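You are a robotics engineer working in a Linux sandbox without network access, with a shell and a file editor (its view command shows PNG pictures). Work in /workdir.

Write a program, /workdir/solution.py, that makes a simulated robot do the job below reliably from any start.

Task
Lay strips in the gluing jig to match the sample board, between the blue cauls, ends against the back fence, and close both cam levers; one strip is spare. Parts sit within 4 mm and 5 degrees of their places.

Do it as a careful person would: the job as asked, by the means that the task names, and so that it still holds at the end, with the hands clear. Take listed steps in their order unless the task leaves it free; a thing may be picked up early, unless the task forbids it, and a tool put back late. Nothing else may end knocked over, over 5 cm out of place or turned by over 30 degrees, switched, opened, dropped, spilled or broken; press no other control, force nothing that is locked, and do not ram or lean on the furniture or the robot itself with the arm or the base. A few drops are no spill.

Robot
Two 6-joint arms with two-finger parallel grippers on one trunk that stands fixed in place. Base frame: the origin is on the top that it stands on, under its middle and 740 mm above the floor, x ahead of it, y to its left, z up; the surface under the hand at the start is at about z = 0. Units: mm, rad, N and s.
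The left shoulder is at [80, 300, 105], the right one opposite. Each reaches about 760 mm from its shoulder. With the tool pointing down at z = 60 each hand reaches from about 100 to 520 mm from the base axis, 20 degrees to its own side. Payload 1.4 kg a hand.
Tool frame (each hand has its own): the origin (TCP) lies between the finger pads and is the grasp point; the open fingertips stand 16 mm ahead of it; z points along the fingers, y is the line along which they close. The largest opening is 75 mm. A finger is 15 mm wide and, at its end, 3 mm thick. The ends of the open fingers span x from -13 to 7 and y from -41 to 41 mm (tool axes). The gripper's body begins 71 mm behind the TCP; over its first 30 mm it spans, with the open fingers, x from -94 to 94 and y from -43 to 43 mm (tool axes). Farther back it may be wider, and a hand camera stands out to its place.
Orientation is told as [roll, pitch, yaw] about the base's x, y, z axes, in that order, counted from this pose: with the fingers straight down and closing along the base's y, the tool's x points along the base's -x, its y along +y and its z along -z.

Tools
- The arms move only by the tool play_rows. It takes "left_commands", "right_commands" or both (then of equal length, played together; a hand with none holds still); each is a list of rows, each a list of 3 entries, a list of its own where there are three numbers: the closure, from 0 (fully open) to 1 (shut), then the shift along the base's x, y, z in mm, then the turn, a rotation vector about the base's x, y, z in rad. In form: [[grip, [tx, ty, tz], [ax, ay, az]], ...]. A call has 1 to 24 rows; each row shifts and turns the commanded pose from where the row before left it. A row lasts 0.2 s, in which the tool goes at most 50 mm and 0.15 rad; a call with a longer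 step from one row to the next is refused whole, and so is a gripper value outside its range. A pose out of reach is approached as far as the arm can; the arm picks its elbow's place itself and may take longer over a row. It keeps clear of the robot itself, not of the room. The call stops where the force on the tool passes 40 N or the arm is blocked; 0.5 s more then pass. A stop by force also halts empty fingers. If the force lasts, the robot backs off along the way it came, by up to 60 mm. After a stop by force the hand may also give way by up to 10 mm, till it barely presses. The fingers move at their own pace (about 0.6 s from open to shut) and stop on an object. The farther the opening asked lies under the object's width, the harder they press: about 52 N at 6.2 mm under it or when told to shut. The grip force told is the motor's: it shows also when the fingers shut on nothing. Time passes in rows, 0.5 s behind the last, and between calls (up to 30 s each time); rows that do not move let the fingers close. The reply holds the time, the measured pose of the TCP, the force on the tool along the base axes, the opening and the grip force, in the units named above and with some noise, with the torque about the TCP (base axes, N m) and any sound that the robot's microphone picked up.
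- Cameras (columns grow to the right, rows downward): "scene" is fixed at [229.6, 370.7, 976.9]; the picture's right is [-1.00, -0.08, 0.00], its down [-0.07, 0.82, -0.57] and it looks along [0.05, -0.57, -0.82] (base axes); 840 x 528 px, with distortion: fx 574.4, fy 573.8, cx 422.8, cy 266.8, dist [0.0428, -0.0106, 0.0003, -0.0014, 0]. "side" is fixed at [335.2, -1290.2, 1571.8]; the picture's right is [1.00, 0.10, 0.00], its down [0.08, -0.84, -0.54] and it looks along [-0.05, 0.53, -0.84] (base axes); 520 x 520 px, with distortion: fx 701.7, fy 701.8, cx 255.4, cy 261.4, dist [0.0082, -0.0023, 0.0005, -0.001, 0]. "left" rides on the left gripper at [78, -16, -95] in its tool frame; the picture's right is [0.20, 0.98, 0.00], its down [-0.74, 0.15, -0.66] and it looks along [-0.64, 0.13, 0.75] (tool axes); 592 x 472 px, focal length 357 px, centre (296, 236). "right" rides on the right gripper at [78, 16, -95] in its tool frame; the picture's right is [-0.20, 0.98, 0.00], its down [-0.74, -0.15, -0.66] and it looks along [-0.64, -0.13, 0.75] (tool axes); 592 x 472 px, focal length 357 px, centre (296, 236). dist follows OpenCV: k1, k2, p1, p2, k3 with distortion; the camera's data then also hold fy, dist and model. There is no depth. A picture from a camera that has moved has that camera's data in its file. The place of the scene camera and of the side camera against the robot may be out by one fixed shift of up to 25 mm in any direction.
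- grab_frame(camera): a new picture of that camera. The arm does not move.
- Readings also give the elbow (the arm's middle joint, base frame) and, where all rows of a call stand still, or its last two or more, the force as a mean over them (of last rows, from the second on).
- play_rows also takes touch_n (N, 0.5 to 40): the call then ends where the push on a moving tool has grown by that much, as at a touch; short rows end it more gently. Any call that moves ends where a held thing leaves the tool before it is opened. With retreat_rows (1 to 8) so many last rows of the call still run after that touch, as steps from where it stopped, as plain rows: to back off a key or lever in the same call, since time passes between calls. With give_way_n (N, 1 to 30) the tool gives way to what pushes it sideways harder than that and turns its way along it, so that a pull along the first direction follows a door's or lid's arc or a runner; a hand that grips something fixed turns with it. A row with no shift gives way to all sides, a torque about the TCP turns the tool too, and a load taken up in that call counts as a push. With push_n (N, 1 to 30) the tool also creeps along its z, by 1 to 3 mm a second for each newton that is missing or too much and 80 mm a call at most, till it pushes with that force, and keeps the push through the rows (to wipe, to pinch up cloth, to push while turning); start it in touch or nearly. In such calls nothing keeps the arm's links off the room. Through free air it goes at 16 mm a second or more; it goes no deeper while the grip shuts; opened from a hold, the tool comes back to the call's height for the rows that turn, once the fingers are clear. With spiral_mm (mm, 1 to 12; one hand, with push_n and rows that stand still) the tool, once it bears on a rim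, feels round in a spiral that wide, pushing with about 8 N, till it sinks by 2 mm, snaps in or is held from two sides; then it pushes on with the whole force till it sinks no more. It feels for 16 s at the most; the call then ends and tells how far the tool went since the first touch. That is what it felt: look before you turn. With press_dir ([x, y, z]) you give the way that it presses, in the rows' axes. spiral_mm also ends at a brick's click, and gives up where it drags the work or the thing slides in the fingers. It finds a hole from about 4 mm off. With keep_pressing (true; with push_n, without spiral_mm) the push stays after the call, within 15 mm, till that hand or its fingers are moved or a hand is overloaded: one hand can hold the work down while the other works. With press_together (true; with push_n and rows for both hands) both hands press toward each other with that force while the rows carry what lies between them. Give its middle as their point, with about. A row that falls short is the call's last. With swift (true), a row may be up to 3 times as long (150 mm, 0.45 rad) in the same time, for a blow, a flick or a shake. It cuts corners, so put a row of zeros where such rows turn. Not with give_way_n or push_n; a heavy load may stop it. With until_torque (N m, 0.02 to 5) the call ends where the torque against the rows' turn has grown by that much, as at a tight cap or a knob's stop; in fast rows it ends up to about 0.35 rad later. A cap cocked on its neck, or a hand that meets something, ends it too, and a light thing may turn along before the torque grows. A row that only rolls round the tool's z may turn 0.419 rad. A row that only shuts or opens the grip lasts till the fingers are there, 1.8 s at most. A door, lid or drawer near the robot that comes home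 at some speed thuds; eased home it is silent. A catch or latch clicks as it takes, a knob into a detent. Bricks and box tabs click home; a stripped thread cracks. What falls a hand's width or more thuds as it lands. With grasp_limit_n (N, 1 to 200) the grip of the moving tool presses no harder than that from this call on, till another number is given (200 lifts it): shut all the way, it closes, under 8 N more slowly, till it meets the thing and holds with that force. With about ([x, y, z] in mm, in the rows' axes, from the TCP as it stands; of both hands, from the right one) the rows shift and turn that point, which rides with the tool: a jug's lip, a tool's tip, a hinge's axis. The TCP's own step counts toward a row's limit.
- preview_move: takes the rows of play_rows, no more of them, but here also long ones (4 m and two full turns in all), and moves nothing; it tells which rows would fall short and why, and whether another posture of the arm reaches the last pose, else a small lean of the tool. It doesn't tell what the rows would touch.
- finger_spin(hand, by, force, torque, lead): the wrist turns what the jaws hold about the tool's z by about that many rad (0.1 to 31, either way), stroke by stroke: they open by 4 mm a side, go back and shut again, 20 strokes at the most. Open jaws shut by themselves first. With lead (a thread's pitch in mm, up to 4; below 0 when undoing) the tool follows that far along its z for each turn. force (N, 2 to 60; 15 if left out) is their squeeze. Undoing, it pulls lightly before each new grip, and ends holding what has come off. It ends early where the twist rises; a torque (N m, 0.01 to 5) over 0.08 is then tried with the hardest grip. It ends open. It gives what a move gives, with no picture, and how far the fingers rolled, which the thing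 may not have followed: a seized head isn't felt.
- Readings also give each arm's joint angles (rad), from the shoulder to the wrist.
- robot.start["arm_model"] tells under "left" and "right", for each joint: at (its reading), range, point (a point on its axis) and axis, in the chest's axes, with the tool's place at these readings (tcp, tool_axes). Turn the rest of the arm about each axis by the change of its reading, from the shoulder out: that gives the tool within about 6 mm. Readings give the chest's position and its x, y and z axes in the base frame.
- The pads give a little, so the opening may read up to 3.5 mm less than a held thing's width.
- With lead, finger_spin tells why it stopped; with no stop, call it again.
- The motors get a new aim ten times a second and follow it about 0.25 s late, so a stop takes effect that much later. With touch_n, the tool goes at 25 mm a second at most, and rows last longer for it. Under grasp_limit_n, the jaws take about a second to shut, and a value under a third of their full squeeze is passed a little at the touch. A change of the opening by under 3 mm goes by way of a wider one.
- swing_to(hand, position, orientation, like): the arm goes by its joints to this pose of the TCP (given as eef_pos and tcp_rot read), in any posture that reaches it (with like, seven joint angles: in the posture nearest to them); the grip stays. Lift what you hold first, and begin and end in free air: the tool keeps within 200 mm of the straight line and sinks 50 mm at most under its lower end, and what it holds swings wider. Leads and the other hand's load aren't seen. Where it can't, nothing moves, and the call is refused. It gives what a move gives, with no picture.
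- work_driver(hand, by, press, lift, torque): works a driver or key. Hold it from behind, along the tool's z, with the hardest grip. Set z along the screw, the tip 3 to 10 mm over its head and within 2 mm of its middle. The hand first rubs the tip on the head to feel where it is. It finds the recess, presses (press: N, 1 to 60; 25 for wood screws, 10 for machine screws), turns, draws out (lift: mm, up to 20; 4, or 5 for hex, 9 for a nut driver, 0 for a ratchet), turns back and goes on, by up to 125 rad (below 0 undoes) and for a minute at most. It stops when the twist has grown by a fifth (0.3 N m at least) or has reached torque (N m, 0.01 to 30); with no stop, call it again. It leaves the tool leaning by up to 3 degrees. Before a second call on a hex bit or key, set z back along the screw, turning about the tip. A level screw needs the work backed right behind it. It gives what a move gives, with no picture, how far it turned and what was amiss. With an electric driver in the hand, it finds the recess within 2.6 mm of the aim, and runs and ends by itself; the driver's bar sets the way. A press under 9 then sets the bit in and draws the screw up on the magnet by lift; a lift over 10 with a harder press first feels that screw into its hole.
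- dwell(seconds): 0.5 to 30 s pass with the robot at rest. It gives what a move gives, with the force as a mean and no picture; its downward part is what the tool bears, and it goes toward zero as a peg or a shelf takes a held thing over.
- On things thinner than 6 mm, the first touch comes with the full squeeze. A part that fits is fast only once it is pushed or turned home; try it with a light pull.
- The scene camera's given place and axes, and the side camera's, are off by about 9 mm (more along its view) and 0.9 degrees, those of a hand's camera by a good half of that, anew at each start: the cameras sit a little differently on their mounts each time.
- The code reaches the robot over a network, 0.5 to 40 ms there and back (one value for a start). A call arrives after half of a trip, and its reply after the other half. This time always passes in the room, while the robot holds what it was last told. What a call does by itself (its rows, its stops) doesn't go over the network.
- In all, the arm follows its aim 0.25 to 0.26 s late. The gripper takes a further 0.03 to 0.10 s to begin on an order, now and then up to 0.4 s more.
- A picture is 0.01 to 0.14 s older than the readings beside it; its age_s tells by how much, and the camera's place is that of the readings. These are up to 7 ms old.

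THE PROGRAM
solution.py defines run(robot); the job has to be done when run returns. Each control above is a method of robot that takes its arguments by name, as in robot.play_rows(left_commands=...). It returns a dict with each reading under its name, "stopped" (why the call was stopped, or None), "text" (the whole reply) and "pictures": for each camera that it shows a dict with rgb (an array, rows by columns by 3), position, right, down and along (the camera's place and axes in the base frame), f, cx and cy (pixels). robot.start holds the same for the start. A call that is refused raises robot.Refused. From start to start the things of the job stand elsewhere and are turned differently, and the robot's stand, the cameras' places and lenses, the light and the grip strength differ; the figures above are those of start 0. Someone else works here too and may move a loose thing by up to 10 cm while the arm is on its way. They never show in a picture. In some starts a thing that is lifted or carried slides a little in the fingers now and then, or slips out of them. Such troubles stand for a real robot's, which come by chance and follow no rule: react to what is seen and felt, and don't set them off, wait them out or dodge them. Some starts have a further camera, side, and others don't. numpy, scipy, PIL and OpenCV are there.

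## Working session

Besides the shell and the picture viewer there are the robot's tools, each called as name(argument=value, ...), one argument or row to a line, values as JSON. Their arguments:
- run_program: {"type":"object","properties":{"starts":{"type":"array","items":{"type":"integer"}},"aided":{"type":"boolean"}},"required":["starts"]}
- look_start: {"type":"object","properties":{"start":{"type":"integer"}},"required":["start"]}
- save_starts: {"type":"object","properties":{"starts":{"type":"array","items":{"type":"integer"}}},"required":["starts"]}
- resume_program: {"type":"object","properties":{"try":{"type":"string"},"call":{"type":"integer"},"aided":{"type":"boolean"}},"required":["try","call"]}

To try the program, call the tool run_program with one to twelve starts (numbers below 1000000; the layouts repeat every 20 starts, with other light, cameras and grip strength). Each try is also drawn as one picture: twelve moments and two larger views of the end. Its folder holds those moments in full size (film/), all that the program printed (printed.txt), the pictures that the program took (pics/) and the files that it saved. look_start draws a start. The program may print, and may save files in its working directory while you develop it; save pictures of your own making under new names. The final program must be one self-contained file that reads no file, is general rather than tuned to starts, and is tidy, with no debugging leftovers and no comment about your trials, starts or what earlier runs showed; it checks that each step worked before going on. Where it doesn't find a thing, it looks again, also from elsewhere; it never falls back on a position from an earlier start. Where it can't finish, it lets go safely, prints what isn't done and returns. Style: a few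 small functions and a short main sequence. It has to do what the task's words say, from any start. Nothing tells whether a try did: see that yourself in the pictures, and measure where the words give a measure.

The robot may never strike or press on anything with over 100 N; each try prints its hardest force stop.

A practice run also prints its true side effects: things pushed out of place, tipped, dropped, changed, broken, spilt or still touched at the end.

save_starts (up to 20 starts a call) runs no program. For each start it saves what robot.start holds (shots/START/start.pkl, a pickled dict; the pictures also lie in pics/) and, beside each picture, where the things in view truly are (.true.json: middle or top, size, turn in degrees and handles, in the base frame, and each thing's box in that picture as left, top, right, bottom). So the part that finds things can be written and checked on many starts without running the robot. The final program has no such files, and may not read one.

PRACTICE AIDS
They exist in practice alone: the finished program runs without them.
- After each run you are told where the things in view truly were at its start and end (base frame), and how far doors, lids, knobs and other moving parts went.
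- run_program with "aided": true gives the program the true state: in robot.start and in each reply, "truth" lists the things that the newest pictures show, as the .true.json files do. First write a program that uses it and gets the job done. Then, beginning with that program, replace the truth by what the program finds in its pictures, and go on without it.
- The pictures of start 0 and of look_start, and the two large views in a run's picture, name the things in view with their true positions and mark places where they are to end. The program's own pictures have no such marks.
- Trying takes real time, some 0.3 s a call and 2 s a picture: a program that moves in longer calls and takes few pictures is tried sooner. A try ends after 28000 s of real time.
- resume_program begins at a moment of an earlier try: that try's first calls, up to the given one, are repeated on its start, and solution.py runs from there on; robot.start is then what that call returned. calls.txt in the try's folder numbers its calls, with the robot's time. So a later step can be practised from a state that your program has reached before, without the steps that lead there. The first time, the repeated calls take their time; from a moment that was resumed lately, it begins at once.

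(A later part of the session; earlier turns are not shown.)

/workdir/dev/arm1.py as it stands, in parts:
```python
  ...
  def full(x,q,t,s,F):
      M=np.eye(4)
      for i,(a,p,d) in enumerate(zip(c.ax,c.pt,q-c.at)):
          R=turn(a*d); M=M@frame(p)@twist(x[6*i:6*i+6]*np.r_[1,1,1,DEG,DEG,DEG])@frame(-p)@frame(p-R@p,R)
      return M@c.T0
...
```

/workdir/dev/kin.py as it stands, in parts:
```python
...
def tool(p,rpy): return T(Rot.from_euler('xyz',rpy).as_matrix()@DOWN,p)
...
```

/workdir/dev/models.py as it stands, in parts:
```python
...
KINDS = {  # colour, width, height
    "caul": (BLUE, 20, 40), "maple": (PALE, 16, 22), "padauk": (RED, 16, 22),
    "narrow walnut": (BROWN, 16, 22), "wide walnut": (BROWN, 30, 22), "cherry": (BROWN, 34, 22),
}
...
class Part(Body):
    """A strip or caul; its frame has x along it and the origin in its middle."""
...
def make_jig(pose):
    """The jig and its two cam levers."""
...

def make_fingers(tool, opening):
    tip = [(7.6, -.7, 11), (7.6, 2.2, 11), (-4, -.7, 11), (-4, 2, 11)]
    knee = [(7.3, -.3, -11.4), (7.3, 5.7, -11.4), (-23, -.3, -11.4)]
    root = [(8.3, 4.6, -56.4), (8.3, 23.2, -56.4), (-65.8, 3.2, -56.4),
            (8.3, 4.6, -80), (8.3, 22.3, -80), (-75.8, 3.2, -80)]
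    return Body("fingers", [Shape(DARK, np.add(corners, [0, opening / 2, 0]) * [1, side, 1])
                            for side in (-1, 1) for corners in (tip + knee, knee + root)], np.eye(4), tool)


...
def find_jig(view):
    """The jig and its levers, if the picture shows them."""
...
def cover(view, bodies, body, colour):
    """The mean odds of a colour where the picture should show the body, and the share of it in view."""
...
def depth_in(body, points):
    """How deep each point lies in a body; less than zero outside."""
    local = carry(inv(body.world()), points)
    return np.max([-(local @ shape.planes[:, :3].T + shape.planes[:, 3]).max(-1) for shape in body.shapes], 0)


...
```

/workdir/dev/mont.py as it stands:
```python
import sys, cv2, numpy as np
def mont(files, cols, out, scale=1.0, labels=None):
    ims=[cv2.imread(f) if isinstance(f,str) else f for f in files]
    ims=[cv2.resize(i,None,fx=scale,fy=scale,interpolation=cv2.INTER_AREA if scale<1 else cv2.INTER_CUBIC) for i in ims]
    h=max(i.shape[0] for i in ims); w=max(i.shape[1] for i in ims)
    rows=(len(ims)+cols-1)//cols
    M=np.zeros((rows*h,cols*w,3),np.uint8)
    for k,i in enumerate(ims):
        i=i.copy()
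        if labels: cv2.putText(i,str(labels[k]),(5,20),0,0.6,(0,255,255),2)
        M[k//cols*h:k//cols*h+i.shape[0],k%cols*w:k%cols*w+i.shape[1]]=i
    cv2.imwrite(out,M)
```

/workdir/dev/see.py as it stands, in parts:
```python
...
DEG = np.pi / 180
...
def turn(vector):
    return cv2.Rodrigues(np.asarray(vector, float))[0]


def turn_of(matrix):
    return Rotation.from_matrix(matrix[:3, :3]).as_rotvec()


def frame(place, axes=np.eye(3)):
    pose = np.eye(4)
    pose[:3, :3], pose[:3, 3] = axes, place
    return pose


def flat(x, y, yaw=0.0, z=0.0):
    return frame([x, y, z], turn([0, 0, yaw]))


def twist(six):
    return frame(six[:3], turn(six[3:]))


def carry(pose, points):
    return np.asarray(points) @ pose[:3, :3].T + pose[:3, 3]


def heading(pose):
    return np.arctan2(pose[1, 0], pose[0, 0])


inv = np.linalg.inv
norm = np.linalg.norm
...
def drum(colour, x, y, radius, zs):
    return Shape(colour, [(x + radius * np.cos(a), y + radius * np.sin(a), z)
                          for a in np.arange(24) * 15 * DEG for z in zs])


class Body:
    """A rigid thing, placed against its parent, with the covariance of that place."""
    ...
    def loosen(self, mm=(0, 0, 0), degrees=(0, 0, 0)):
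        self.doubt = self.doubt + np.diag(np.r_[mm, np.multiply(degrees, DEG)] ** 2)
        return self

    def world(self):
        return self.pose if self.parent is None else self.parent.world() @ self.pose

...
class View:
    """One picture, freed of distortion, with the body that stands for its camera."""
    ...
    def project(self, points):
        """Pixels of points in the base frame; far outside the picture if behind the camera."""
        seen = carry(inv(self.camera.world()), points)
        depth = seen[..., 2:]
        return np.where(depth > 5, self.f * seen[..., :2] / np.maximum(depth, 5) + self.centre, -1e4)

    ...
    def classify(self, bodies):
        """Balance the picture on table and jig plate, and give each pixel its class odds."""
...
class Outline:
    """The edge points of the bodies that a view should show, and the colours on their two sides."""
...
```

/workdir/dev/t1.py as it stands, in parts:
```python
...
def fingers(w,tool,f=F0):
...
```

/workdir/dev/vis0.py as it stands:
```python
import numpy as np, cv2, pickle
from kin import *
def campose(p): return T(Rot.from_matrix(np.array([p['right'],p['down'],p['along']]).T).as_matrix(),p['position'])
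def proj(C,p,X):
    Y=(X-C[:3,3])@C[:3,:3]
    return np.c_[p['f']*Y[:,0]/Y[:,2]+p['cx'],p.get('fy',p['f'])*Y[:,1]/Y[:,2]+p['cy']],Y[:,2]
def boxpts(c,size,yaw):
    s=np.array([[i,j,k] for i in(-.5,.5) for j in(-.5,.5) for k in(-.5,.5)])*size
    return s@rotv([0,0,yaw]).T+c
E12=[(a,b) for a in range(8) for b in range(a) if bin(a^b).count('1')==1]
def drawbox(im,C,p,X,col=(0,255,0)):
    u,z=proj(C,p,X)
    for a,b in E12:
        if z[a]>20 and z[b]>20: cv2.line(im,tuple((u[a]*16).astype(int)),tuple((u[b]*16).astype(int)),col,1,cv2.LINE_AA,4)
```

View /workdir/start0/pics/000_scene.png

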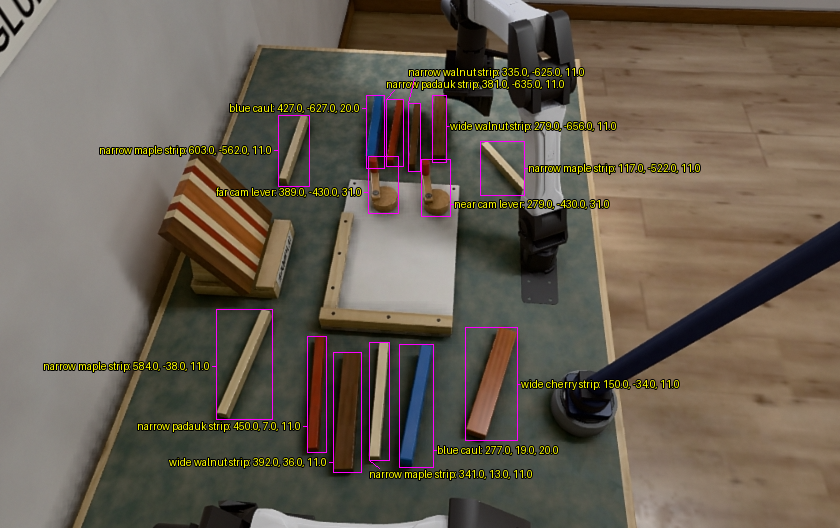

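```bash
cd /workdir; cat dev/t2.py; python3 -c "
import pickle,json,numpy as np
for s in range(20):
    d=pickle.load(open(f'shots/{s}/start.pkl','rb'))
    print(s,np.round(d['left_eef_pos']).tolist(),np.round(d['right_eef_pos']).tolist(),np.round(d['pictures']['scene']['position']).tolist(), list(d['pictures']))
print([k for k in d]); print(d['arm_model']['right']); print(d['chest position'],d['chest axes'])
"; ls shots/0 shots/0/pics
```

```text
import os; os.environ['OMP_NUM_THREADS']='1'; os.environ['OPENBLAS_NUM_THREADS']='1'
import sys,pickle,time,json; sys.path.insert(0,'/workdir/dev')
exec(open('/workdir/dev/see.py').read()+open('/workdir/dev/models.py').read())
cv2.setNumThreads(1)
from vis0 import campose
from mont import mont
np.set_printoptions(precision=2,suppress=True,linewidth=170)
def draw(v,bodies,z=1):
    im=cv2.resize(v.rgb[...,::-1].astype(np.uint8),None,fx=z,fy=z,interpolation=cv2.INTER_CUBIC); o=Outline(v,bodies,3)
    for k in o.pixels: cv2.circle(im,tuple((((k+.5)*z-.5)*16).astype(int)),8,(0,255,0),-1,cv2.LINE_AA,4)
    return im
if __name__=='__main__':
  camn=sys.argv[1]; rows=[]
  for i in range(20):
    s=pickle.load(open(f'/workdir/shots/{i}/start.pkl','rb')); tr=json.load(open(f'/workdir/shots/{i}/pics/000_scene.true.json'))['things']
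    piv=[t for t in tr if t['name']=='near cam lever'][0]['pivot']; t0=time.time()
    p=s['pictures'][camn]; cam=Body('cam',[],campose(p)); v=View(p,cam); v.classify([]); B=find_jig(v)
    if B is None: print(i,'no jig'); continue
    j=B[0]; e=j.pose[:3,3]-[*piv[:2],0]; t1=time.time()
    cam.pose=flat(*piv[:2])@inv(j.pose)@cam.pose; j.pose=flat(*piv[:2]); cam.loosen((10,10,10),(.5,.5,.5))
    n,q=fit(v,B,[cam]); F=find_parts(v,B); t2=time.time()
    msg=[]; used=0; errs=[]
    for f in F:
        d=[(norm(f.pose[:2,3]-t['centre'][:2]),t) for t in tr if 'size' in t]; d,t=min(d,key=lambda x:x[0])
        ok=d<15; rows.append((ok,f.name in t['name'],'cherry' in t['name'],f.width,d,*f.dbg))
        if ok: used+=1; errs.append(d)
        if not ok or f.name not in t['name']: msg.append(f"{'FALSE' if not ok else 'NAME'} {f.name} {t['name']} {d:.0f} {np.array(f.dbg)}")
    print(i,'jig',e.round(0),round(heading(j.pose)/DEG,1),round(q@n/n.sum(),2),'found',used,'err',np.round([np.mean(errs),np.max(errs)],1),f'{t1-t0:.1f} {t2-t1:.1f}s',*msg)
    cv2.imwrite(f'/workdir/view/d{i}.png',draw(v,B+F))
  R=np.array(rows,float); G=R[R[:,0]==1]
  print('true pct',np.percentile(G[:,5:10],[0,3,10,50],axis=0)); print('cherry',np.sort(G[G[:,2]==1,10])); print('walnut',np.sort(G[(G[:,2]==0)&(G[:,3]>25),10]))
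0 [397.0, 294.0, 115.0] [187.0, -631.0, 117.0] [230.0, 371.0, 977.0] ['scene', 'right', 'left', 'side']
1 [398.0, 293.0, 113.0] [187.0, -631.0, 117.0] [519.0, 388.0, 919.0] ['scene', 'right', 'left', 'side']
2 [399.0, 294.0, 114.0] [207.0, -516.0, 122.0] [114.0, -693.0, 984.0] ['scene', 'right', 'left', 'side']
3 [398.0, 293.0, 112.0] [178.0, -531.0, 122.0] [302.0, -878.0, 852.0] ['scene', 'right', 'left', 'side']
4 [398.0, 294.0, 114.0] [187.0, -630.0, 116.0] [292.0, -1390.0, 1395.0] ['scene', 'right', 'left', 'side']
5 [398.0, 293.0, 113.0] [187.0, -629.0, 117.0] [226.0, -1104.0, 1164.0] ['scene', 'right', 'left', 'side']
6 [188.0, 630.0, 107.0] [399.0, -295.0, 122.0] [-314.0, -604.0, 1019.0] ['scene', 'right', 'left', 'side']
7 [398.0, 294.0, 115.0] [186.0, -629.0, 117.0] [-227.0, 335.0, 819.0] ['scene', 'right', 'left', 'side']
8 [398.0, 293.0, 113.0] [398.0, -294.0, 122.0] [376.0, -959.0, 824.0] ['scene', 'right', 'left', 'side']
9 [399.0, 294.0, 112.0] [187.0, -631.0, 116.0] [373.0, -813.0, 917.0] ['scene', 'right', 'left', 'side']
10 [398.0, 293.0, 113.0] [398.0, -294.0, 121.0] [71.0, -1699.0, 1154.0] ['scene', 'right', 'left', 'side']
11 [397.0, 293.0, 114.0] [187.0, -629.0, 117.0] [333.0, -983.0, 756.0] ['scene', 'right', 'left', 'side']
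12 [399.0, 294.0, 113.0] [187.0, -628.0, 116.0] [403.0, -1021.0, 682.0] ['scene', 'right', 'left', 'side']
13 [399.0, 294.0, 114.0] [187.0, -629.0, 117.0] [-364.0, 544.0, 1068.0] ['scene', 'right', 'left', 'side']
14 [398.0, 293.0, 116.0] [398.0, -295.0, 123.0] [101.0, 953.0, 776.0] ['scene', 'right', 'left', 'side']
15 [397.0, 294.0, 106.0] [398.0, -294.0, 121.0] [494.0, -929.0, 1231.0] ['scene', 'right', 'left', 'side']
16 [187.0, 630.0, 107.0] [398.0, -294.0, 122.0] [38.0, -421.0, 844.0] ['scene', 'right', 'left', 'side']
17 [187.0, 630.0, 108.0] [398.0, -294.0, 121.0] [325.0, 921.0, 823.0] ['scene', 'right', 'left', 'side']
18 [187.0, 631.0, 105.0] [399.0, -294.0, 121.0] [-214.0, -392.0, 755.0] ['scene', 'right', 'left', 'side']
19 [187.0, 630.0, 107.0] [398.0, -294.0, 122.0] [355.0, 1085.0, 703.0] ['scene', 'right', 'left', 'side']
['stopped', 'text', 'clock', 'left_eef_pos', 'left_tcp_rot', 'left_force', 'left_wrist_torque', 'left_width', 'left_finger_force', 'left_joint angles', 'left_elbow', 'right_eef_pos', 'right_tcp_rot', 'right_force', 'right_wrist_torque', 'right_width', 'right_finger_force', 'right_joint angles', 'right_elbow', 'chest position', 'chest axes', 'pictures', 'arm_model']
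{'at': [0.01117, 0.45152, 0.0, 1.28543, 1.42401, 1.56015, 0.0185], 'range': [[-2.58309, 3.01942], [-1.53589, 2.05949], [0.0, 0.0], [0.03491, 3.05433], [-1.53589, 1.53589], [0.03491, 3.10669], [-2.05949, 2.05949]], 'point': [[60.0, -300.0, -40.9], [80.0, -299.8, 0.0], [80.0, -299.8, 0.0], [195.2, -298.5, 237.6], [446.7, -295.6, 256.2], [484.8, -295.2, 181.5], [444.6, -295.3, 147.0]], 'axis': [[0.0, 0.0, 1.0], [-0.0112, 0.9999, 0.0], [0.0, 0.0, 0.0], [-0.0112, 0.9999, 0.0], [-0.0112, 0.9999, 0.0], [-0.9998, -0.0112, 0.0194], [-0.0195, 0.0104, -0.9998]], 'slides': [False, False, False, False, False, False, False], 'tcp': [398.1, -293.6, 16.8], 'tool_axes': [[-0.9998, 0.0074, 0.0196], [0.0076, 0.9999, 0.0102], [-0.0195, 0.0104, -0.9998]]}
[0.1, 0.1, 105.0] [[1.0, 0.0, 0.0], [0.0, 1.0, 0.0], [0.0, 0.0, 1.0]]
shots/0:
pics
start.pkl

shots/0/pics:
000_left.json
000_left.png
000_left.true.json
000_right.json
000_right.png
000_right.true.json
000_scene.json
000_scene.png
000_scene.true.json
000_side.json
000_side.png
000_side.true.json
```

```bash
cd /workdir; python3 -c "
import sys; sys.path.insert(0,'dev')
from mont import mont
mont([f'shots/{s}/pics/000_side.png' for s in (0,2,3,6,8,16)],3,'view/a.png',1.0,[0,2,3,6,8,16])"
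```

```text
(no output)
```

View /workdir/view/a.png

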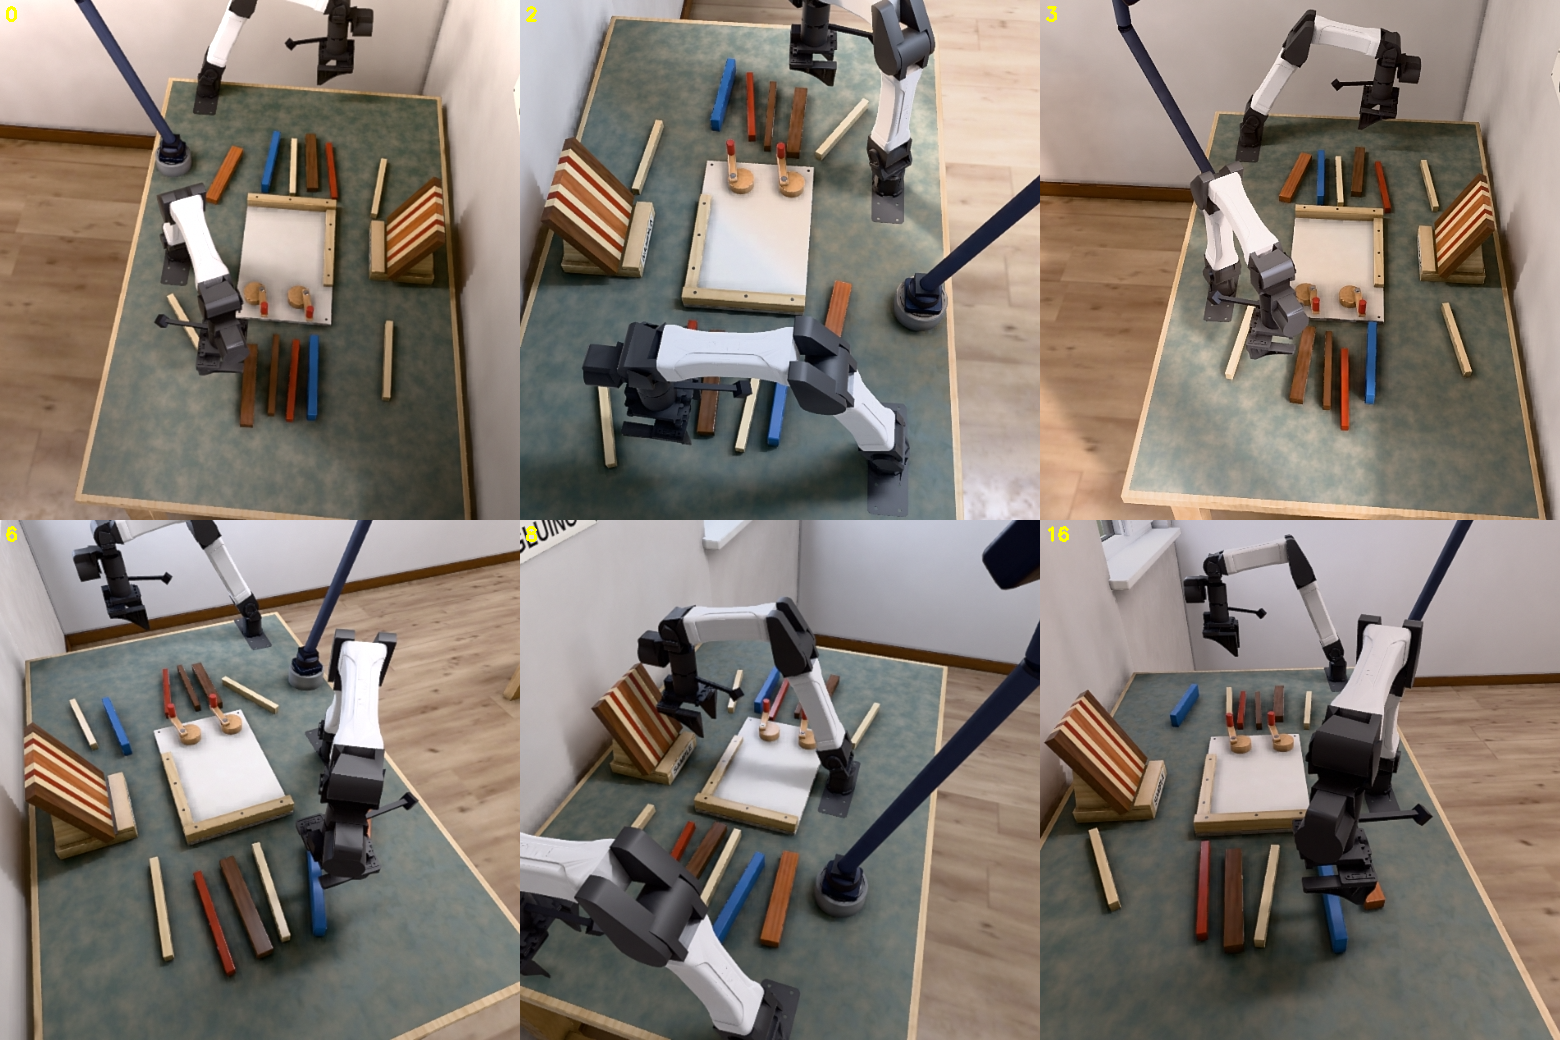

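```bash
cd /workdir/dev; cat > arm.py <<'EOF'


# ---------------------------------------------------------------- the arms

JOINTS = [0, 1, 3, 4, 5, 6]
FRICTION = np.array([.45, 1.1, .9, .8, .6, .8]) * DEG  # how far each joint trails its aim
DOWN = frame([0, 0, 0], np.diag([-1., 1, -1]))
LOCAL_ERROR = np.r_[[1.] * 3, [.3 * DEG] * 3]  # what joint offsets and a shift don't explain
FINGERTIP = 11


class Setback(Exception):
    """A step didn't work out."""


def hand_pose(place, yaw=0.0, lean=0.0, roll=0.0):
    """The tool pointing down, then leaning forward and rolled to the left, seen along its heading."""
    return frame(place, turn([0, 0, yaw]) @ turn([roll, 0, 0]) @ turn([0, -lean, 0])) @ DOWN


def shifted(pose, x=0, y=0, z=0):
    return frame([x, y, z]) @ pose


def between(one, two):
    """The twist that takes one pose to another."""
    step = inv(one) @ two
    return np.r_[step[:3, 3], turn_of(step)]


class Arm:
    """One arm, with a running estimate of how its true pose differs from its readings."""

    def __init__(self, robot, side):
        model = robot.start["arm_model"][side]
        chest = frame(robot.start["chest position"], np.transpose(robot.start["chest axes"]))
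        self.robot, self.side, self.reply = robot, side, robot.start
        self.zero, self.limits, points, axes = (np.array(model[key])[JOINTS] for key in ("at", "range", "point", "axis"))
        self.points, self.axes = carry(chest, points), axes @ chest[:3, :3].T / norm(axes, axis=1)[:, None]
        self.tip = chest @ frame(model["tcp"], Rotation.from_matrix(np.transpose(model["tool_axes"])).as_matrix())
        self.base = self.points[0] * [1, 1, 0]
        s = 1 if side == "right" else -1
        mount = [[-.203 * s, .979, 0], [-.738, -.153 * s, -.657], [-.643, -.133 * s, .754]]
        self.tool = Body("tool", [], np.eye(4))
        self.camera = Body("camera", [], frame([77.5, 16.4 * s, -95], Rotation.from_matrix(np.transpose(mount)).as_matrix()),
                           self.tool).loosen((4, 4, 4), (.5, .5, .5))
        self.error = np.zeros(15)  # joint offsets, a shift, and a local twist of the tool
        self.doubt = np.diag(np.r_[np.array([1, 1, 1, 2, 2, 2]) * DEG, 15, 15, 15, LOCAL_ERROR] ** 2)
        self.aim, self.opening, self.held, self.calibrated = self.joints(), 75, None, False
        self.tucked = self.solve(hand_pose(self.base + [250, 0, 165], 0, 10 * DEG))[0]
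        self.seen_at = self.tucked
        slope = self.slope(self.solve(hand_pose(self.base + [300, 0, 100]))[0])[:3]
        gain = self.doubt @ slope.T @ inv(slope @ self.doubt @ slope.T + 36 * np.eye(3))
        self.doubt -= gain @ slope @ self.doubt
        self.tool.pose = self.pose()

    def read(self, name):
        return np.array(self.reply[f"{self.side}_{name}"])

    def joints(self):
        return self.read("joint angles")[JOINTS]

    def chain(self, joints):
        """The tool's pose at these joint angles, and each joint's axis and a point on it."""
        pose, lines = np.eye(4), []
        for axis, point, angle in zip(self.axes, self.points, joints - self.zero):
            lines.append((pose[:3, :3] @ axis, carry(pose, point)))
            axes = turn(axis * angle)
            pose = pose @ frame(point - axes @ point, axes)
        return pose @ self.tip, np.array(lines)

    def pose(self, joints=None, error=None):
        """Where the tool truly is at these readings."""
        joints, error = self.joints() if joints is None else joints, self.error if error is None else error
        return frame(error[6:9]) @ self.chain(joints + error[:6])[0] @ twist(error[9:])

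    def slope(self, joints):
        """How the tool's pose changes with each of the errors."""
        pose = self.pose(joints)
        return np.array([between(pose, self.pose(joints, self.error + step)) for step in 1e-4 * np.eye(15)]).T / 1e-4

    def solve(self, pose):
        """The readings that bring the tool nearest to a pose, and whether they reach it."""
        goal = frame(-self.error[6:9]) @ pose @ inv(twist(self.error[9:]))
        x, y = goal[:2, 3] - self.base[:2]
        joints = np.array([np.arctan2(y, x) * self.axes[0, 2], .3, 1.3, 1.3, np.pi / 2, 0])
        low, high = (self.limits + [2.5 * DEG, -2.5 * DEG]).T
        for _ in range(30):
            now, lines = self.chain(joints + self.error[:6])
            miss = np.r_[goal[:3, 3] - now[:3, 3], 150 * turn_of(goal @ inv(now))]
            slope = np.c_[np.cross(lines[:, 0], now[:3, 3] - lines[:, 1]), 150 * lines[:, 0]]
            pull = slope @ miss
            slope[((joints <= low) & (pull < 0)) | ((joints >= high) & (pull > 0))] = 0
            step = np.linalg.solve(slope @ slope.T + (50 + 20 * norm(miss)) * np.eye(6), slope @ miss)
            joints = np.clip(joints + step / max(1, 2 * abs(step).max()), low, high)
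            if abs(step).max() < 2e-4:
                break
        return joints, norm(miss) < 1

    def expect(self):
        """Put the tool's body where the readings say, with the doubt that goes with them."""
        keep = np.r_[np.ones(9), np.full(6, np.exp(-norm(self.joints() - self.seen_at) / .8))]
        self.error, self.seen_at = self.error * keep, self.joints()
        self.doubt = self.doubt * np.outer(keep, keep) + np.diag((1 - keep ** 2) * np.r_[np.zeros(9), LOCAL_ERROR] ** 2)
        self.doubt[9:, 9:] += np.diag(LOCAL_ERROR ** 2) / 10
        slope = self.slope(self.joints())
        self.tool.pose, self.tool.doubt = self.pose(), slope @ self.doubt @ slope.T

    def learn(self):
        """Take over what a picture has told of the tool's body."""
        slope = self.slope(self.joints())
        before = slope @ self.doubt @ slope.T
        gain = self.doubt @ slope.T @ inv(before)
        for _ in range(2):
            self.error = self.error + gain @ between(self.pose(), self.tool.pose)
        self.doubt = self.doubt - gain @ (before - self.tool.doubt) @ gain.T

    def rest(self):
        """Make the present pose the commanded one."""
        self.reply = self.robot.swing_to(hand=self.side, position=list(self.read("eef_pos")),
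                                         orientation=list(self.read("tcp_rot")))
        self.tool.pose = self.pose()

    def sync(self):
        self.aim = self.joints()
        self.rest()

    def play(self, aims, **options):
        """Send the joint aims, one for each row."""
        poses = [self.chain(aim)[0] for aim in [self.aim, *aims]]
        rows = []
        for one, two in zip(poses, poses[1:]):
            shift, spin = two[:3, 3] - one[:3, 3], turn_of(two @ inv(one))
            count = int(max(norm(shift) / 49, norm(spin) / .148)) + 1
            rows += [[1 - self.opening / 75, list(shift / count), list(spin / count)]] * count
        for i in range(0, len(rows), 24):
            self.reply = self.robot.play_rows(**{f"{self.side}_commands": rows[i:i + 24]}, **options)
            trouble = self.reply["stopped"] or ("out of reach" in self.reply["text"] and "out of reach")
            if trouble:
                self.sync()
                raise Setback(f"the {self.side} arm stopped: {trouble}")
        self.aim, self.tool.pose = aims[-1], self.pose()

    def follow(self, path, step=40):
        """Go through joint readings, at most so many mm a row, leading each joint by its friction."""
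        path = np.array([self.joints(), *path])
        places = np.array([self.chain(joints)[0][:3, 3] for joints in path])
        legs = np.maximum(norm(np.diff(places, axis=0), axis=1), norm(np.diff(path, axis=0), axis=1) * 240) / step
        count = int(legs.sum() * 1.2) + 1
        share = np.arange(1, count + 1) / count
        times = (share - np.sin(2 * np.pi * share) / 30) * legs.sum()
        goals = np.array([np.interp(times, np.r_[0, legs.cumsum()], joint) for joint in path.T]).T
        lead, start, aims = self.aim - path[0], path[0], []
        for goal in goals:
            way = np.sign(goal - start) * (abs(goal - start) > .08 * DEG)
            lead = np.where(way == 0, lead, way * np.maximum(way * lead, .6 * FRICTION))
            start = np.where(way == 0, start, goal)
            aims.append(np.clip(start + lead, *self.limits.T))
        self.play(aims + aims[-1:])

    def move(self, pose, within=None, step=20):
        """Go straight to a pose, and correct till the tool is within so many mm of it."""
        start = self.pose()
        change = between(start, pose)
        count = int(norm(change[:3]) / 20) + 1
        path = [self.solve(start @ twist(change * k / count))[0] for k in range(1, count + 1)]
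        self.follow(path, step)
        for _ in range(4 if within else 0):
            if norm(between(self.pose(), self.pose(path[-1])) * [1, 1, 1, 60, 60, 60]) > within:
                self.follow(path[-1:], step)

    def grip(self, opening, **options):
        """Set the fingers and give the width that they come to."""
        self.opening = float(np.clip(opening, 0, 75))
        self.play([self.aim] * 3, **options)
        return float(self.read("width"))
EOF
cat > build.py <<'EOF'
import sys,os
D='/workdir/dev/'
src=''.join(open(D+f).read() for f in ('see.py','models.py','arm.py','bench.py','skills.py') if os.path.exists(D+f))
open(D+'main.py','w').write(src)
if len(sys.argv)>1 and sys.argv[1]=='final': open('/workdir/solution.py','w').write(src)
else: open('/workdir/solution.py','w').write("import os,sys\nos.environ['OMP_NUM_THREADS']=os.environ['OPENBLAS_NUM_THREADS']='1'\nsys.path.insert(0,'/workdir/dev')\nfrom %s import run\n"%(sys.argv[1] if len(sys.argv)>1 else 'harness'))
print(src.count('\n'),'lines')
EOF
python3 build.py; cat > t3.py <<'EOF'
import os; os.environ['OMP_NUM_THREADS']='1'
from main import *
import pickle,time
class R: start=pickle.load(open('/workdir/shots/0/start.pkl','rb'))
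np.set_printoptions(precision=2,suppress=True,linewidth=170)
for side in('right','left'):
    a=Arm(R,side); print(a.tucked,a.pose()[:3,3],a.read('eef_pos'),a.joints()); a.expect(); print(np.sqrt(np.diag(a.tool.doubt))*[1,1,1,57,57,57])
    for p,yaw,lean in(([200,0,14],0,0),([450,0,14],0,0),([500,0,14],0,0),([500,0,14],0,.3),([100,300,100],1.57,0),([300,0,100],1.57,0),([300,0,100],-1.57,0),([100,-300,100],1.57,0),([100,0,60],0,0),([550,0,120],1.57,0),([600,0,120],0,0.2)):
        t=time.time(); G=hand_pose(a.base+p,yaw,lean); q,ok=a.solve(G); print(p,yaw,lean,ok,q,between(a.pose(q),G)*[1,1,1,57,57,57],round((time.time()-t)*1000))
    break
print(R.start['right_joint angles'])
EOF
python3 t3.py; grep -n "" /workdir/runs/005_start1/calls.txt | head -5
```

```text
653 lines
[-0.   -0.07  1.71  1.32  1.57 -0.  ] [ 187.1  -631.19  117.02] [ 187.3 -631.   117. ] [-1.09  0.39  1.39  1.36  1.58 -1.07]
[9.63 9.6  6.12 2.11 1.97 2.24]
[200, 0, 14] 0 0 True [-0.   -0.    2.29  0.86  1.57 -0.  ] [ 0. -0.  0. -0. -0. -0.] 4
[450, 0, 14] 0 0 True [-0.    1.    0.79  1.36  1.57 -0.  ] [-0.  0. -0.  0.  0.  0.] 4
[500, 0, 14] 0 0 False [-0.    1.24  0.32  1.49  1.57 -0.  ] [-8.29  0.   -2.04  0.    5.25  0.  ] 3
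[500, 0, 14] 0 0.3 True [-0.    0.86  1.04  0.95  1.57 -0.  ] [-0.  0. -0.  0.  0.  0.] 4
[100, 300, 100] 1.57 0 True [ 1.29  0.33  1.53  1.27  1.57 -0.28] [ 0.  0.  0.  0. -0. -0.] 3
[300, 0, 100] 1.57 0 True [ 0.15  0.12  1.79  1.22  1.57 -1.42] [ 0.  0.  0.  0. -0. -0.] 7
[300, 0, 100] -1.57 0 True [-0.15  0.12  1.79  1.22  1.57  1.42] [ 0. -0.  0. -0. -0.  0.] 4
[100, -300, 100] 1.57 0 False [-0.89  0.08  1.9   1.22  1.81 -2.02] [ 29.01  13.84   7.86  10.96  -8.89 -24.82] 7
[100, 0, 60] 0 0 True [-0.   -0.5   2.45  1.18  1.57 -0.  ] [-0. -0. -0. -0.  0. -0.] 5
[550, 0, 120] 1.57 0 False [ 0.08  1.18  0.08  1.49  1.58 -1.52] [  0.95  17.76  -9.49 -22.55   0.7    1.93] 18
[600, 0, 120] 0 0.2 False [-0.    1.02  0.42  1.16  1.57 -0.  ] [-38.97  -0.     2.83  -0.    18.89   0.  ] 18
[-1.091, 0.393, 0.0, 1.386, 1.361, 1.58, -1.07]
1:1 1.3 s swing_to
2:2 2.4 s play_rows
3:3 3.1 s swing_to
4:4 4.2 s play_rows
5:5 5.2 s swing_to
```

```bash
cd /workdir/dev; python3 - <<'EOF'
s=open('models.py').read()
s=s.replace('''def make_fingers(tool, opening):''','''def make_sample(jig):
    """The sample board, x up its slope and z out of its face, and its stand behind the back fence."""
    stand = Body("stand", [box(PALE, (-75, 45), (-105, 105), (0, 20)), box(PALE, (-75, -50), (-105, 105), (20, 45))],
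                 flat(365, 161), jig)
    board = [box(BROWN, (-100, 100), (-95, 95), (-11, 11))]
    return [stand, Body("sample", board, frame([0, 0, 125], turn([0, -65 * DEG, 0])), stand)]


def make_fingers(tool, opening):''')
open('models.py','w').write(s)
EOF
cat > bench.py <<'EOF'


# ---------------------------------------------------------------- the bench as the robot knows it

def skin(shapes, every=6):
    return np.vstack([shape.edges[::every, :3] for shape in shapes] + [shape.corners for shape in shapes])


HAND_SKIN = np.r_[np.mgrid[-94:12:9j, -45:45:8j, -71:-101:2j].reshape(3, -1).T,
                  np.mgrid[12:98:7j, -36:36:6j, -75:-115:2j].reshape(3, -1).T,
                  np.mgrid[-75:30:3j, -45:45:3j, -140:-240:3j].reshape(3, -1).T]


def hand_points(opening, held=None):
    """Points all over the gripper and what it holds, in the tool's frame."""
    points = [HAND_SKIN, skin(make_fingers(None, opening).shapes)]
    return np.vstack(points + ([carry(held.pose, skin(held.shapes))] if held else []))


def clearance(points, bodies):
    """The least distance from the points to the bodies and the table."""
    return -max([-points[..., 2].min()] + [depth_in(body, points).max() for body in bodies])


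class Bench:
    """The arms, the jig, the sample and the parts, each as it was last seen."""

    def __init__(self, robot):
        self.robot, self.arms = robot, [Arm(robot, side) for side in ("left", "right")]
        self.fixtures, self.parts, self.cameras = [], [], {}
        posts = [drum(DARK, *arm.base[:2], 52, (0, 200)) for arm in self.arms] + [drum(DARK, 0, 0, 58, (0, 400))]
        self.posts = Body("robot", posts, np.eye(4))

    def bodies(self):
        return self.fixtures + self.parts

    def obstacles(self, *but):
        return [body for body in [self.posts] + self.bodies() if body not in but]

    def hand_view(self, arm):
        picture = self.robot.grab_frame(camera=arm.side)["pictures"][arm.side]
        arm.expect()
        view = View(dict(picture, rgb=picture["rgb"][:405]), arm.camera)
        view.fingers = make_fingers(arm.tool, arm.read("width"))
        view.classify(self.bodies() + [view.fingers])
        return view

    def fixed_view(self, name):
        picture = self.robot.grab_frame(camera=name)["pictures"][name]
        axes = Rotation.from_matrix(np.transpose([picture[key] for key in ("right", "down", "along")])).as_matrix()
        view = View(picture, self.cameras.setdefault(name, Body(name, [], frame(picture["position"], axes))))
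        view.classify(self.bodies())
        return view

    def calibrate(self, arm):
        """Find the hand camera's place on the gripper from where it sees the fingers."""
        for opening in (75, 35):
            arm.grip(opening)
            view = self.hand_view(arm)
            view.odds[DARK] = np.clip((-.25 - view.tone[..., 2]) / .3, 0, 1) * (abs(view.tone[..., 0] - .1) < .25)
            view.odds[TABLE] = 1 - view.odds[DARK]
            fit(view, [view.fingers], [arm.camera])
        arm.calibrated = True

    def look(self, arm, also=()):
        """Take a picture with the hand, and correct the hand and the parts in it."""
        view = self.hand_view(arm)
        bodies = self.bodies() + [view.fingers]
        shown = [part for part in self.parts if cover(view, bodies, part, part.colour)[1] > .1]
        for part in shown:
            part.loosen((1.5, 1, 0), (0, 0, .4))
        count, share = fit(view, bodies, [arm.tool, *also, *shown])
        arm.learn()
        for body, body.count, body.share in zip(bodies, count, share):
            pass
        return view

    def travel(self, arm, goal, margin=15):
        """Go to joint readings on the shortest way that keeps clear, drawing the arm in where needed."""
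        points, obstacles = hand_points(arm.opening, arm.held), self.obstacles(arm.held)
        drawn = [[q + share * (arm.tucked - q) * [0, 1, 1, 1, 1, 0] for share in (0, .25, .5, .75, 1)]
                 for q in (arm.joints(), goal)]
        ways = [np.array([drawn[0][0], one, two, goal]) for one in drawn[0] for two in drawn[1]]
        ways.sort(key=lambda way: norm(np.diff(way, axis=0), axis=1).sum())
        ends = [min(margin, clearance(carry(arm.pose(q), points), obstacles) - 2) for q in (arm.joints(), goal)]

        def room(way):
            steps = np.vstack([np.linspace(a, b, int(norm(b - a) / .07) + 1, endpoint=False) for a, b in zip(way, way[1:])])
            need = np.minimum(margin, np.minimum(ends[0] + 40 * norm(steps - way[0], axis=1),
                                                 ends[1] + 40 * norm(steps - goal, axis=1)))
            return min(clearance(carry(arm.pose(q), points), obstacles) - mm for q, mm in zip(steps, need))

        way = next((way for way in ways if room(way) >= 0), None)
        arm.follow((max(ways, key=room) if way is None else way)[1:])
EOF
cat > rec.py <<'EOF'
"""dev helpers: logging robot, overlays"""
import os,pickle,time,numpy as np,cv2
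cv2.setNumThreads(1)
import main as M
from main import *
np.set_printoptions(precision=1,suppress=True,linewidth=170)
class Rec:
    def __init__(s,robot):
        s.r=robot; s.start=robot.start; s.Refused=robot.Refused; s.log=[]; s.truth={t['name']+str(i):t for i,t in enumerate(robot.start.get('truth',[]))}; s.n=0; s.last=None
    def __getattr__(s,name):
        f=getattr(s.r,name)
        def g(**kw):
            r=f(**kw); s.n+=1
            if name=='grab_frame': s.last=r
            s.log.append((name,kw,{k:v for k,v in r.items() if k not in('pictures',)})); return r
        return g
def draw(v,bodies,z=1):
    im=cv2.resize(v.rgb[...,::-1].astype(np.uint8),None,fx=z,fy=z,interpolation=cv2.INTER_CUBIC); o=Outline(v,bodies,4)
    for k in o.pixels: cv2.circle(im,tuple((((k+.5)*z-.5)*16).astype(int)),8,(0,255,0),-1,cv2.LINE_AA,4)
    return im
def truth_parts(tr,jig):
    piv=[t for t in tr if t['name']=='near cam lever'][0]['pivot']; X=jig.pose@inv(flat(*piv[:2])); out=[]
    for t in tr:
        if 'size' in t and 'sample' not in t['name']:
            n=[k for k in KINDS if k in t['name']][0]; out.append(Part(n,X@flat(*t['centre'][:2],(t['yaw']+90)*DEG,t['centre'][2])))
    return out
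EOF
cat > e1.py <<'EOF'
from rec import *
def run(robot):
    robot=Rec(robot); b=Bench(robot); tr=robot.start['truth']
    try: go(robot,b,tr)
    finally: pickle.dump(robot.log,open('log.pkl','wb'))
def go(robot,b,tr):
    piv=[t for t in tr if t['name']=='near cam lever'][0]['pivot']
    b.fixtures=make_jig(flat(*piv[:2])); jig=b.fixtures[0]; b.fixtures+=make_sample(jig); b.parts=truth_parts(tr,jig)
    a=b.arms[1] if piv[1]<0 else b.arms[0]; a.sync(); k=[0]
    def look(tag,**kw):
        p=a.pose(); v=b.look(a,**kw); k[0]+=1; cv2.imwrite(f'o{k[0]:02}.png',draw(v,b.bodies()+[v.fingers]))
        print(k[0],'call',robot.n,tag,between(p,a.pose())*[1,1,1,57,57,57],round(jig.share,2),round(v.fingers.share,2)); return v
    def at(x,y,z,**kw): return jig.pose@hand_pose([x,y,z],**kw)
    def show(tag): print('   ',tag,carry(inv(jig.pose),a.pose()[:3,3]),'aim',carry(inv(jig.pose),a.pose(a.aim)[:3,3]),'F',a.read('force'),a.read('width'))
    b.travel(a,a.solve(at(-10,150,120,lean=5*DEG))[0]); b.calibrate(a); print(a.camera.pose[:3,3]); look('jig')
    a.move(at(20,150,150,lean=25*DEG)); look('sample')
    a.grip(0); a.move(at(50,150,50),1); look('low')
    for z in (34,30,27,24,21,18,15,12): a.move(at(50,150,z)); show(z)
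    look('touch'); show('after')
    a.move(at(50,150,60)); look('up')
    a.grip(75)
    for z in (34,30,27,24,21,18,15): a.move(at(50,150,z)); show(z)
    look('touch'); show('after')
    a.move(at(50,150,60))
EOF
python3 build.py e1
```

```text
755 lines
```

run_program(
  starts=[0],
  aided=true,
)

```text
start 0: the program ran to its end; ended at 39 s after 36 calls; force stops 0; side effects: none; picture: runs/006_start0/film.png
truly, at the start (base frame, mm): blue caul middle [277.0, 19.0, 20.0], turned -5.0 degrees; wide walnut strip middle [279.0, -656.0, 11.0], turned 2.0 degrees; narrow maple strip middle [341.0, 13.0, 11.0], turned 2.0 degrees; narrow padauk strip middle [381.0, -635.0, 11.0], turned 179.0 degrees; narrow maple strip middle [584.0, -38.0, 11.0], turned -8.0 degrees; wide cherry strip middle [150.0, -34.0, 11.0], turned -16.0 degrees; narrow maple strip middle [117.0, -522.0, 11.0], turned 35.0 degrees; narrow padauk strip middle [450.0, 7.0, 11.0], turned 7.0 degrees; narrow maple strip middle [603.0, -562.0, 11.0], turned -3.0 degrees; wide walnut strip middle [392.0, 36.0, 11.0], turned 4.0 degrees; blue caul middle [427.0, -627.0, 20.0], turned 1.0 degrees; narrow walnut strip middle [335.0, -625.0, 11.0], turned 1.0 degrees; near cam lever middle [279.0, -430.0, 31.0], turned to 0.0 degrees (shut 0.0, open 100.0); far cam lever middle [389.0, -430.0, 31.0], turned to 0.0 degrees (shut 0.0, open 100.0)
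truly, at the end (base frame, mm): blue caul middle [277.0, 19.0, 20.0], turned -5.0 degrees; wide walnut strip middle [279.0, -656.0, 11.0], turned 2.0 degrees; narrow maple strip middle [341.0, 13.0, 11.0], turned 2.0 degrees; narrow padauk strip middle [381.0, -635.0, 11.0], turned 179.0 degrees; narrow maple strip middle [584.0, -38.0, 11.0], turned -8.0 degrees; wide cherry strip middle [150.0, -34.0, 11.0], turned -16.0 degrees; narrow maple strip middle [117.0, -522.0, 11.0], turned 35.0 degrees; narrow padauk strip middle [450.0, 7.0, 11.0], turned 7.0 degrees; narrow maple strip middle [603.0, -562.0, 11.0], turned -3.0 degrees; wide walnut strip middle [392.0, 36.0, 11.0], turned 4.0 degrees; blue caul middle [427.0, -627.0, 20.0], turned 1.0 degrees; far cam lever middle [389.0, -430.0, 31.0], turned to 0.0 degrees (shut 0.0, open 100.0); near cam lever middle [279.0, -430.0, 31.0], turned to 0.0 degrees (shut 0.0, open 100.0); striped sample board middle [653.0, -255.0, 125.0], turned -90.0 degrees; narrow walnut strip middle [335.0, -625.0, 11.0], turned 1.0 degrees
truly, parts that move: near cam lever turns from 0 (shut) to 100 (open) degrees: 0 at the start, 0 to 0 on the way, 0 at the end; far cam lever turns from 0 (shut) to 100 (open) degrees: 0 at the start, 0 to 0 on the way, 0 at the end
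[ 83.2  20.6 -96.1]
1 call 7 jig [-0.5  1.5  0.5  1.1 -3.2 -1.6] 0.86 0.68
2 call 9 sample [-1.4  1.  -0.7 -0.2  0.1 -0.4] 0.86 0.59
3 call 15 low [-1.7 -2.3  0.5  0.1 -0.2  0.4] 0.83 0.62
    34 [ 48.6 151.3  36.3] aim [ 46.8 153.8  28.2] F [-0.1 -0.3  1. ] 0.0
    30 [ 50.7 150.9  29.8] aim [ 48.2 150.8  21.9] F [0.4 0.1 1.2] 0.0
    27 [ 50.1 150.3  26.6] aim [ 47.6 146.8  18.8] F [-0.1  0.4  2. ] 0.0
    24 [ 49.9 150.3  26.1] aim [ 47.5 146.4  16.3] F [1.8 0.7 7.8] 0.0
    21 [ 50.2 150.3  25.9] aim [ 47.4 145.9  11.2] F [ 3.6  2.7 12.2] 0.0
    18 [ 50.2 150.3  26.2] aim [ 46.8 145.4   3.3] F [ 1.6  1.9 15.3] 0.0
    15 [ 50.  150.5  25.6] aim [ 45.7 144.9  -7.7] F [ 0.1  0.3 20.4] 0.0
    12 [ 47.7 149.7  23.1] aim [ 44.1 144.3 -21.1] F [ 0.8  1.4 28.4] 0.0
4 call 24 touch [-1.1  2.1 -3.4 -0.3 -0.3 -0.2] 0.79 0.6
    after [ 48.8 151.7  26.6] aim [ 45.6 146.4 -17.7] F [ 0.8  1.4 28.4] 0.0
5 call 26 up [ 1.6 -0.2  3.8  0.1  0.4 -0.2] 0.83 0.63
    34 [ 49.3 150.2  37.4] aim [ 48.3 149.2  28.7] F [0.4 0.6 1.6] 75.2
    30 [ 50.7 150.4  30.2] aim [ 48.7 149.4  21.4] F [0.2 0.6 0.8] 75.2
    27 [ 49.4 149.8  27. ] aim [ 47.9 149.4  18.1] F [-0.8  0.3  1. ] 75.2
    24 [ 49.5 149.9  25.8] aim [ 48.9 149.5  15.4] F [ 0.6 -0.1  4.4] 75.1
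    21 [ 50.  149.9  25.7] aim [ 49.2 148.5  10.6] F [-0.1  1.1  9. ] 75.1
    18 [ 50.  149.9  25.7] aim [ 48.8 148.4   3. ] F [ 1.4  0.1 14.8] 75.1
    15 [ 49.9 149.8  25.2] aim [ 47.9 148.3  -7.6] F [ 1.7  1.6 21. ] 75.1
6 call 35 touch [ 1.2 -0.7 -1.2  0.2  0.   0.1] 0.65 0.76
    after [ 48.7 149.1  26.3] aim [ 46.6 147.6  -6.4] F [ 1.7  1.6 21. ] 75.1
```

```bash
cd /workdir; python3 -c "
import sys; sys.path.insert(0,'dev')
from mont import mont
mont([f'runs/006_start0/o{k:02}.png' for k in (1,2,4,6)],2,'view/a.png',1.25)"
```

```text
(no output)
```

View /workdir/view/a.png

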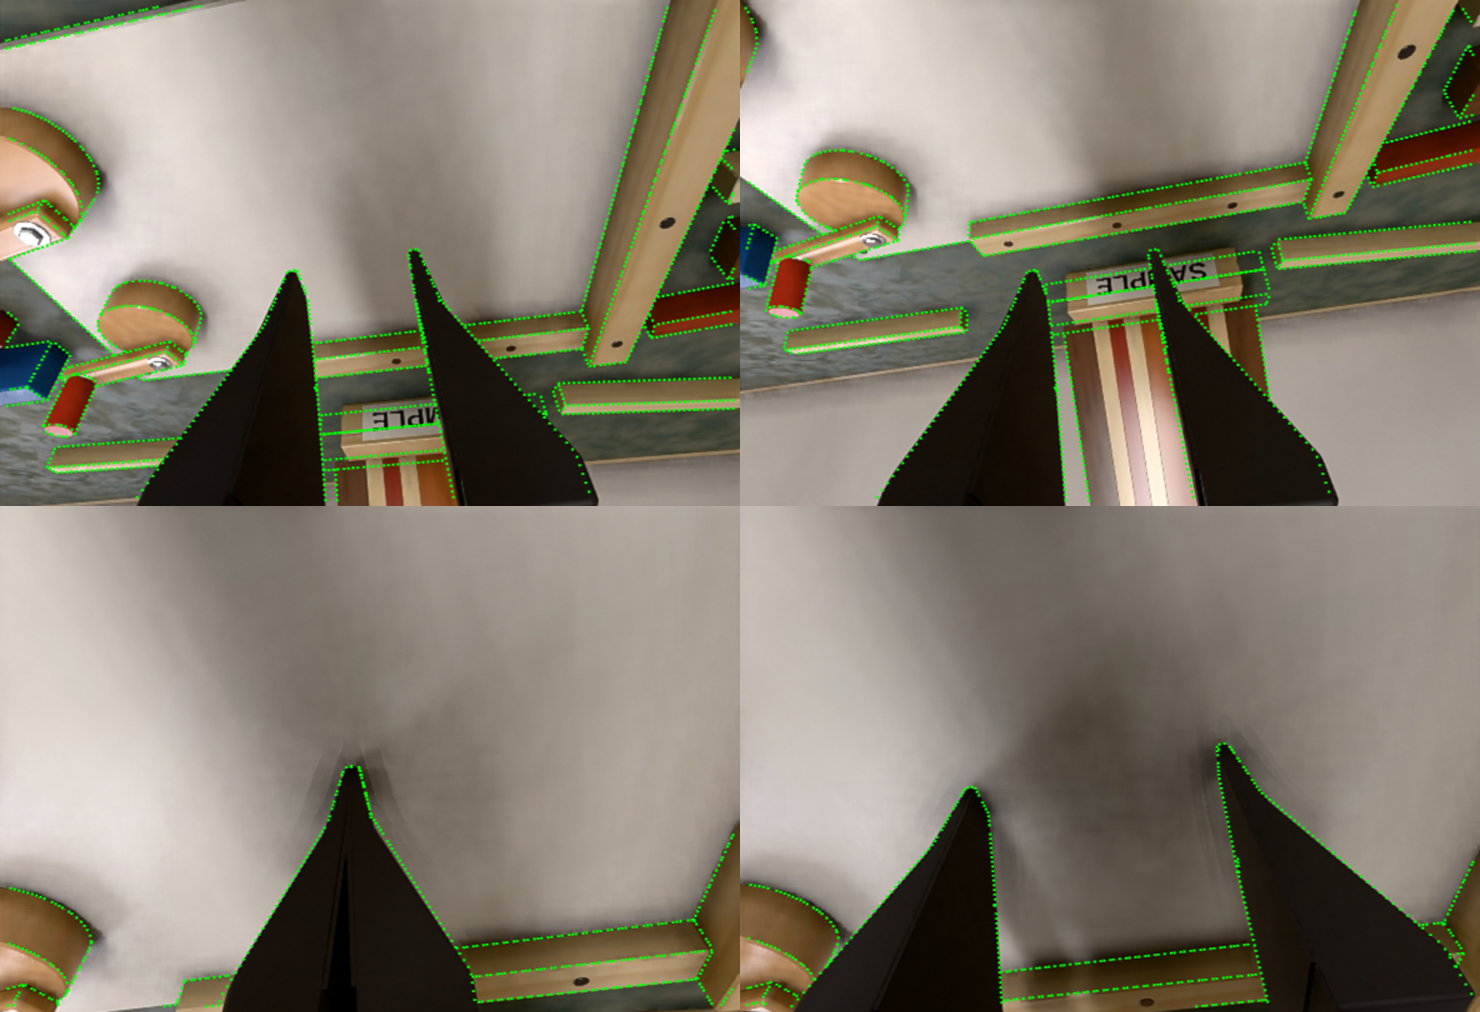

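```bash
cd /workdir/dev; python3 - <<'EOF'
s=open('models.py').read()
s=s.replace('''[box(PALE, (-75, 45), (-105, 105), (0, 20)), box(PALE, (-75, -50), (-105, 105), (20, 45))]''','''[box(PALE, (-85, 65), (-80, 80), (0, 30)), box(PALE, (-85, -55), (-80, 80), (30, 48))]''')
open('models.py','w').write(s)
EOF
python3 build.py e1; cat > t4.py <<'EOF'
import os; os.environ['OMP_NUM_THREADS']='1'
from rec import *
import json
from vis0 import campose
from mont import mont
ims=[]
for i,camn in((0,'scene'),(2,'side'),(6,'side'),(3,'scene'),(12,'scene'),(18,'scene')):
    s=pickle.load(open(f'/workdir/shots/{i}/start.pkl','rb')); tr=json.load(open(f'/workdir/shots/{i}/pics/000_scene.true.json'))['things']
    piv=[t for t in tr if t['name']=='near cam lever'][0]['pivot']
    p=s['pictures'][camn]; cam=Body('cam',[],campose(p)); v=View(p,cam); v.classify([]); B=find_jig(v); j=B[0]
    cam.pose=flat(*piv[:2])@inv(j.pose)@cam.pose; j.pose=flat(*piv[:2]); cam.loosen((10,10,10),(.5,.5,.5))
    P=truth_parts(tr,j); fit(v,B+P,[cam]); S=make_sample(j); z=3 if camn=='scene' else 3.5
    im=draw(v,B+S,z); c=(v.project(S[0].world()[:3,3]+[0,0,90])*z).astype(int); im=cv2.copyMakeBorder(im,300,300,300,300,0)
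    ims.append(im[c[1]+40:c[1]+560,c[0]+40:c[0]+560])
mont(ims,3,'/workdir/view/a.png')
EOF
python3 t4.py
```

```text
755 lines
```

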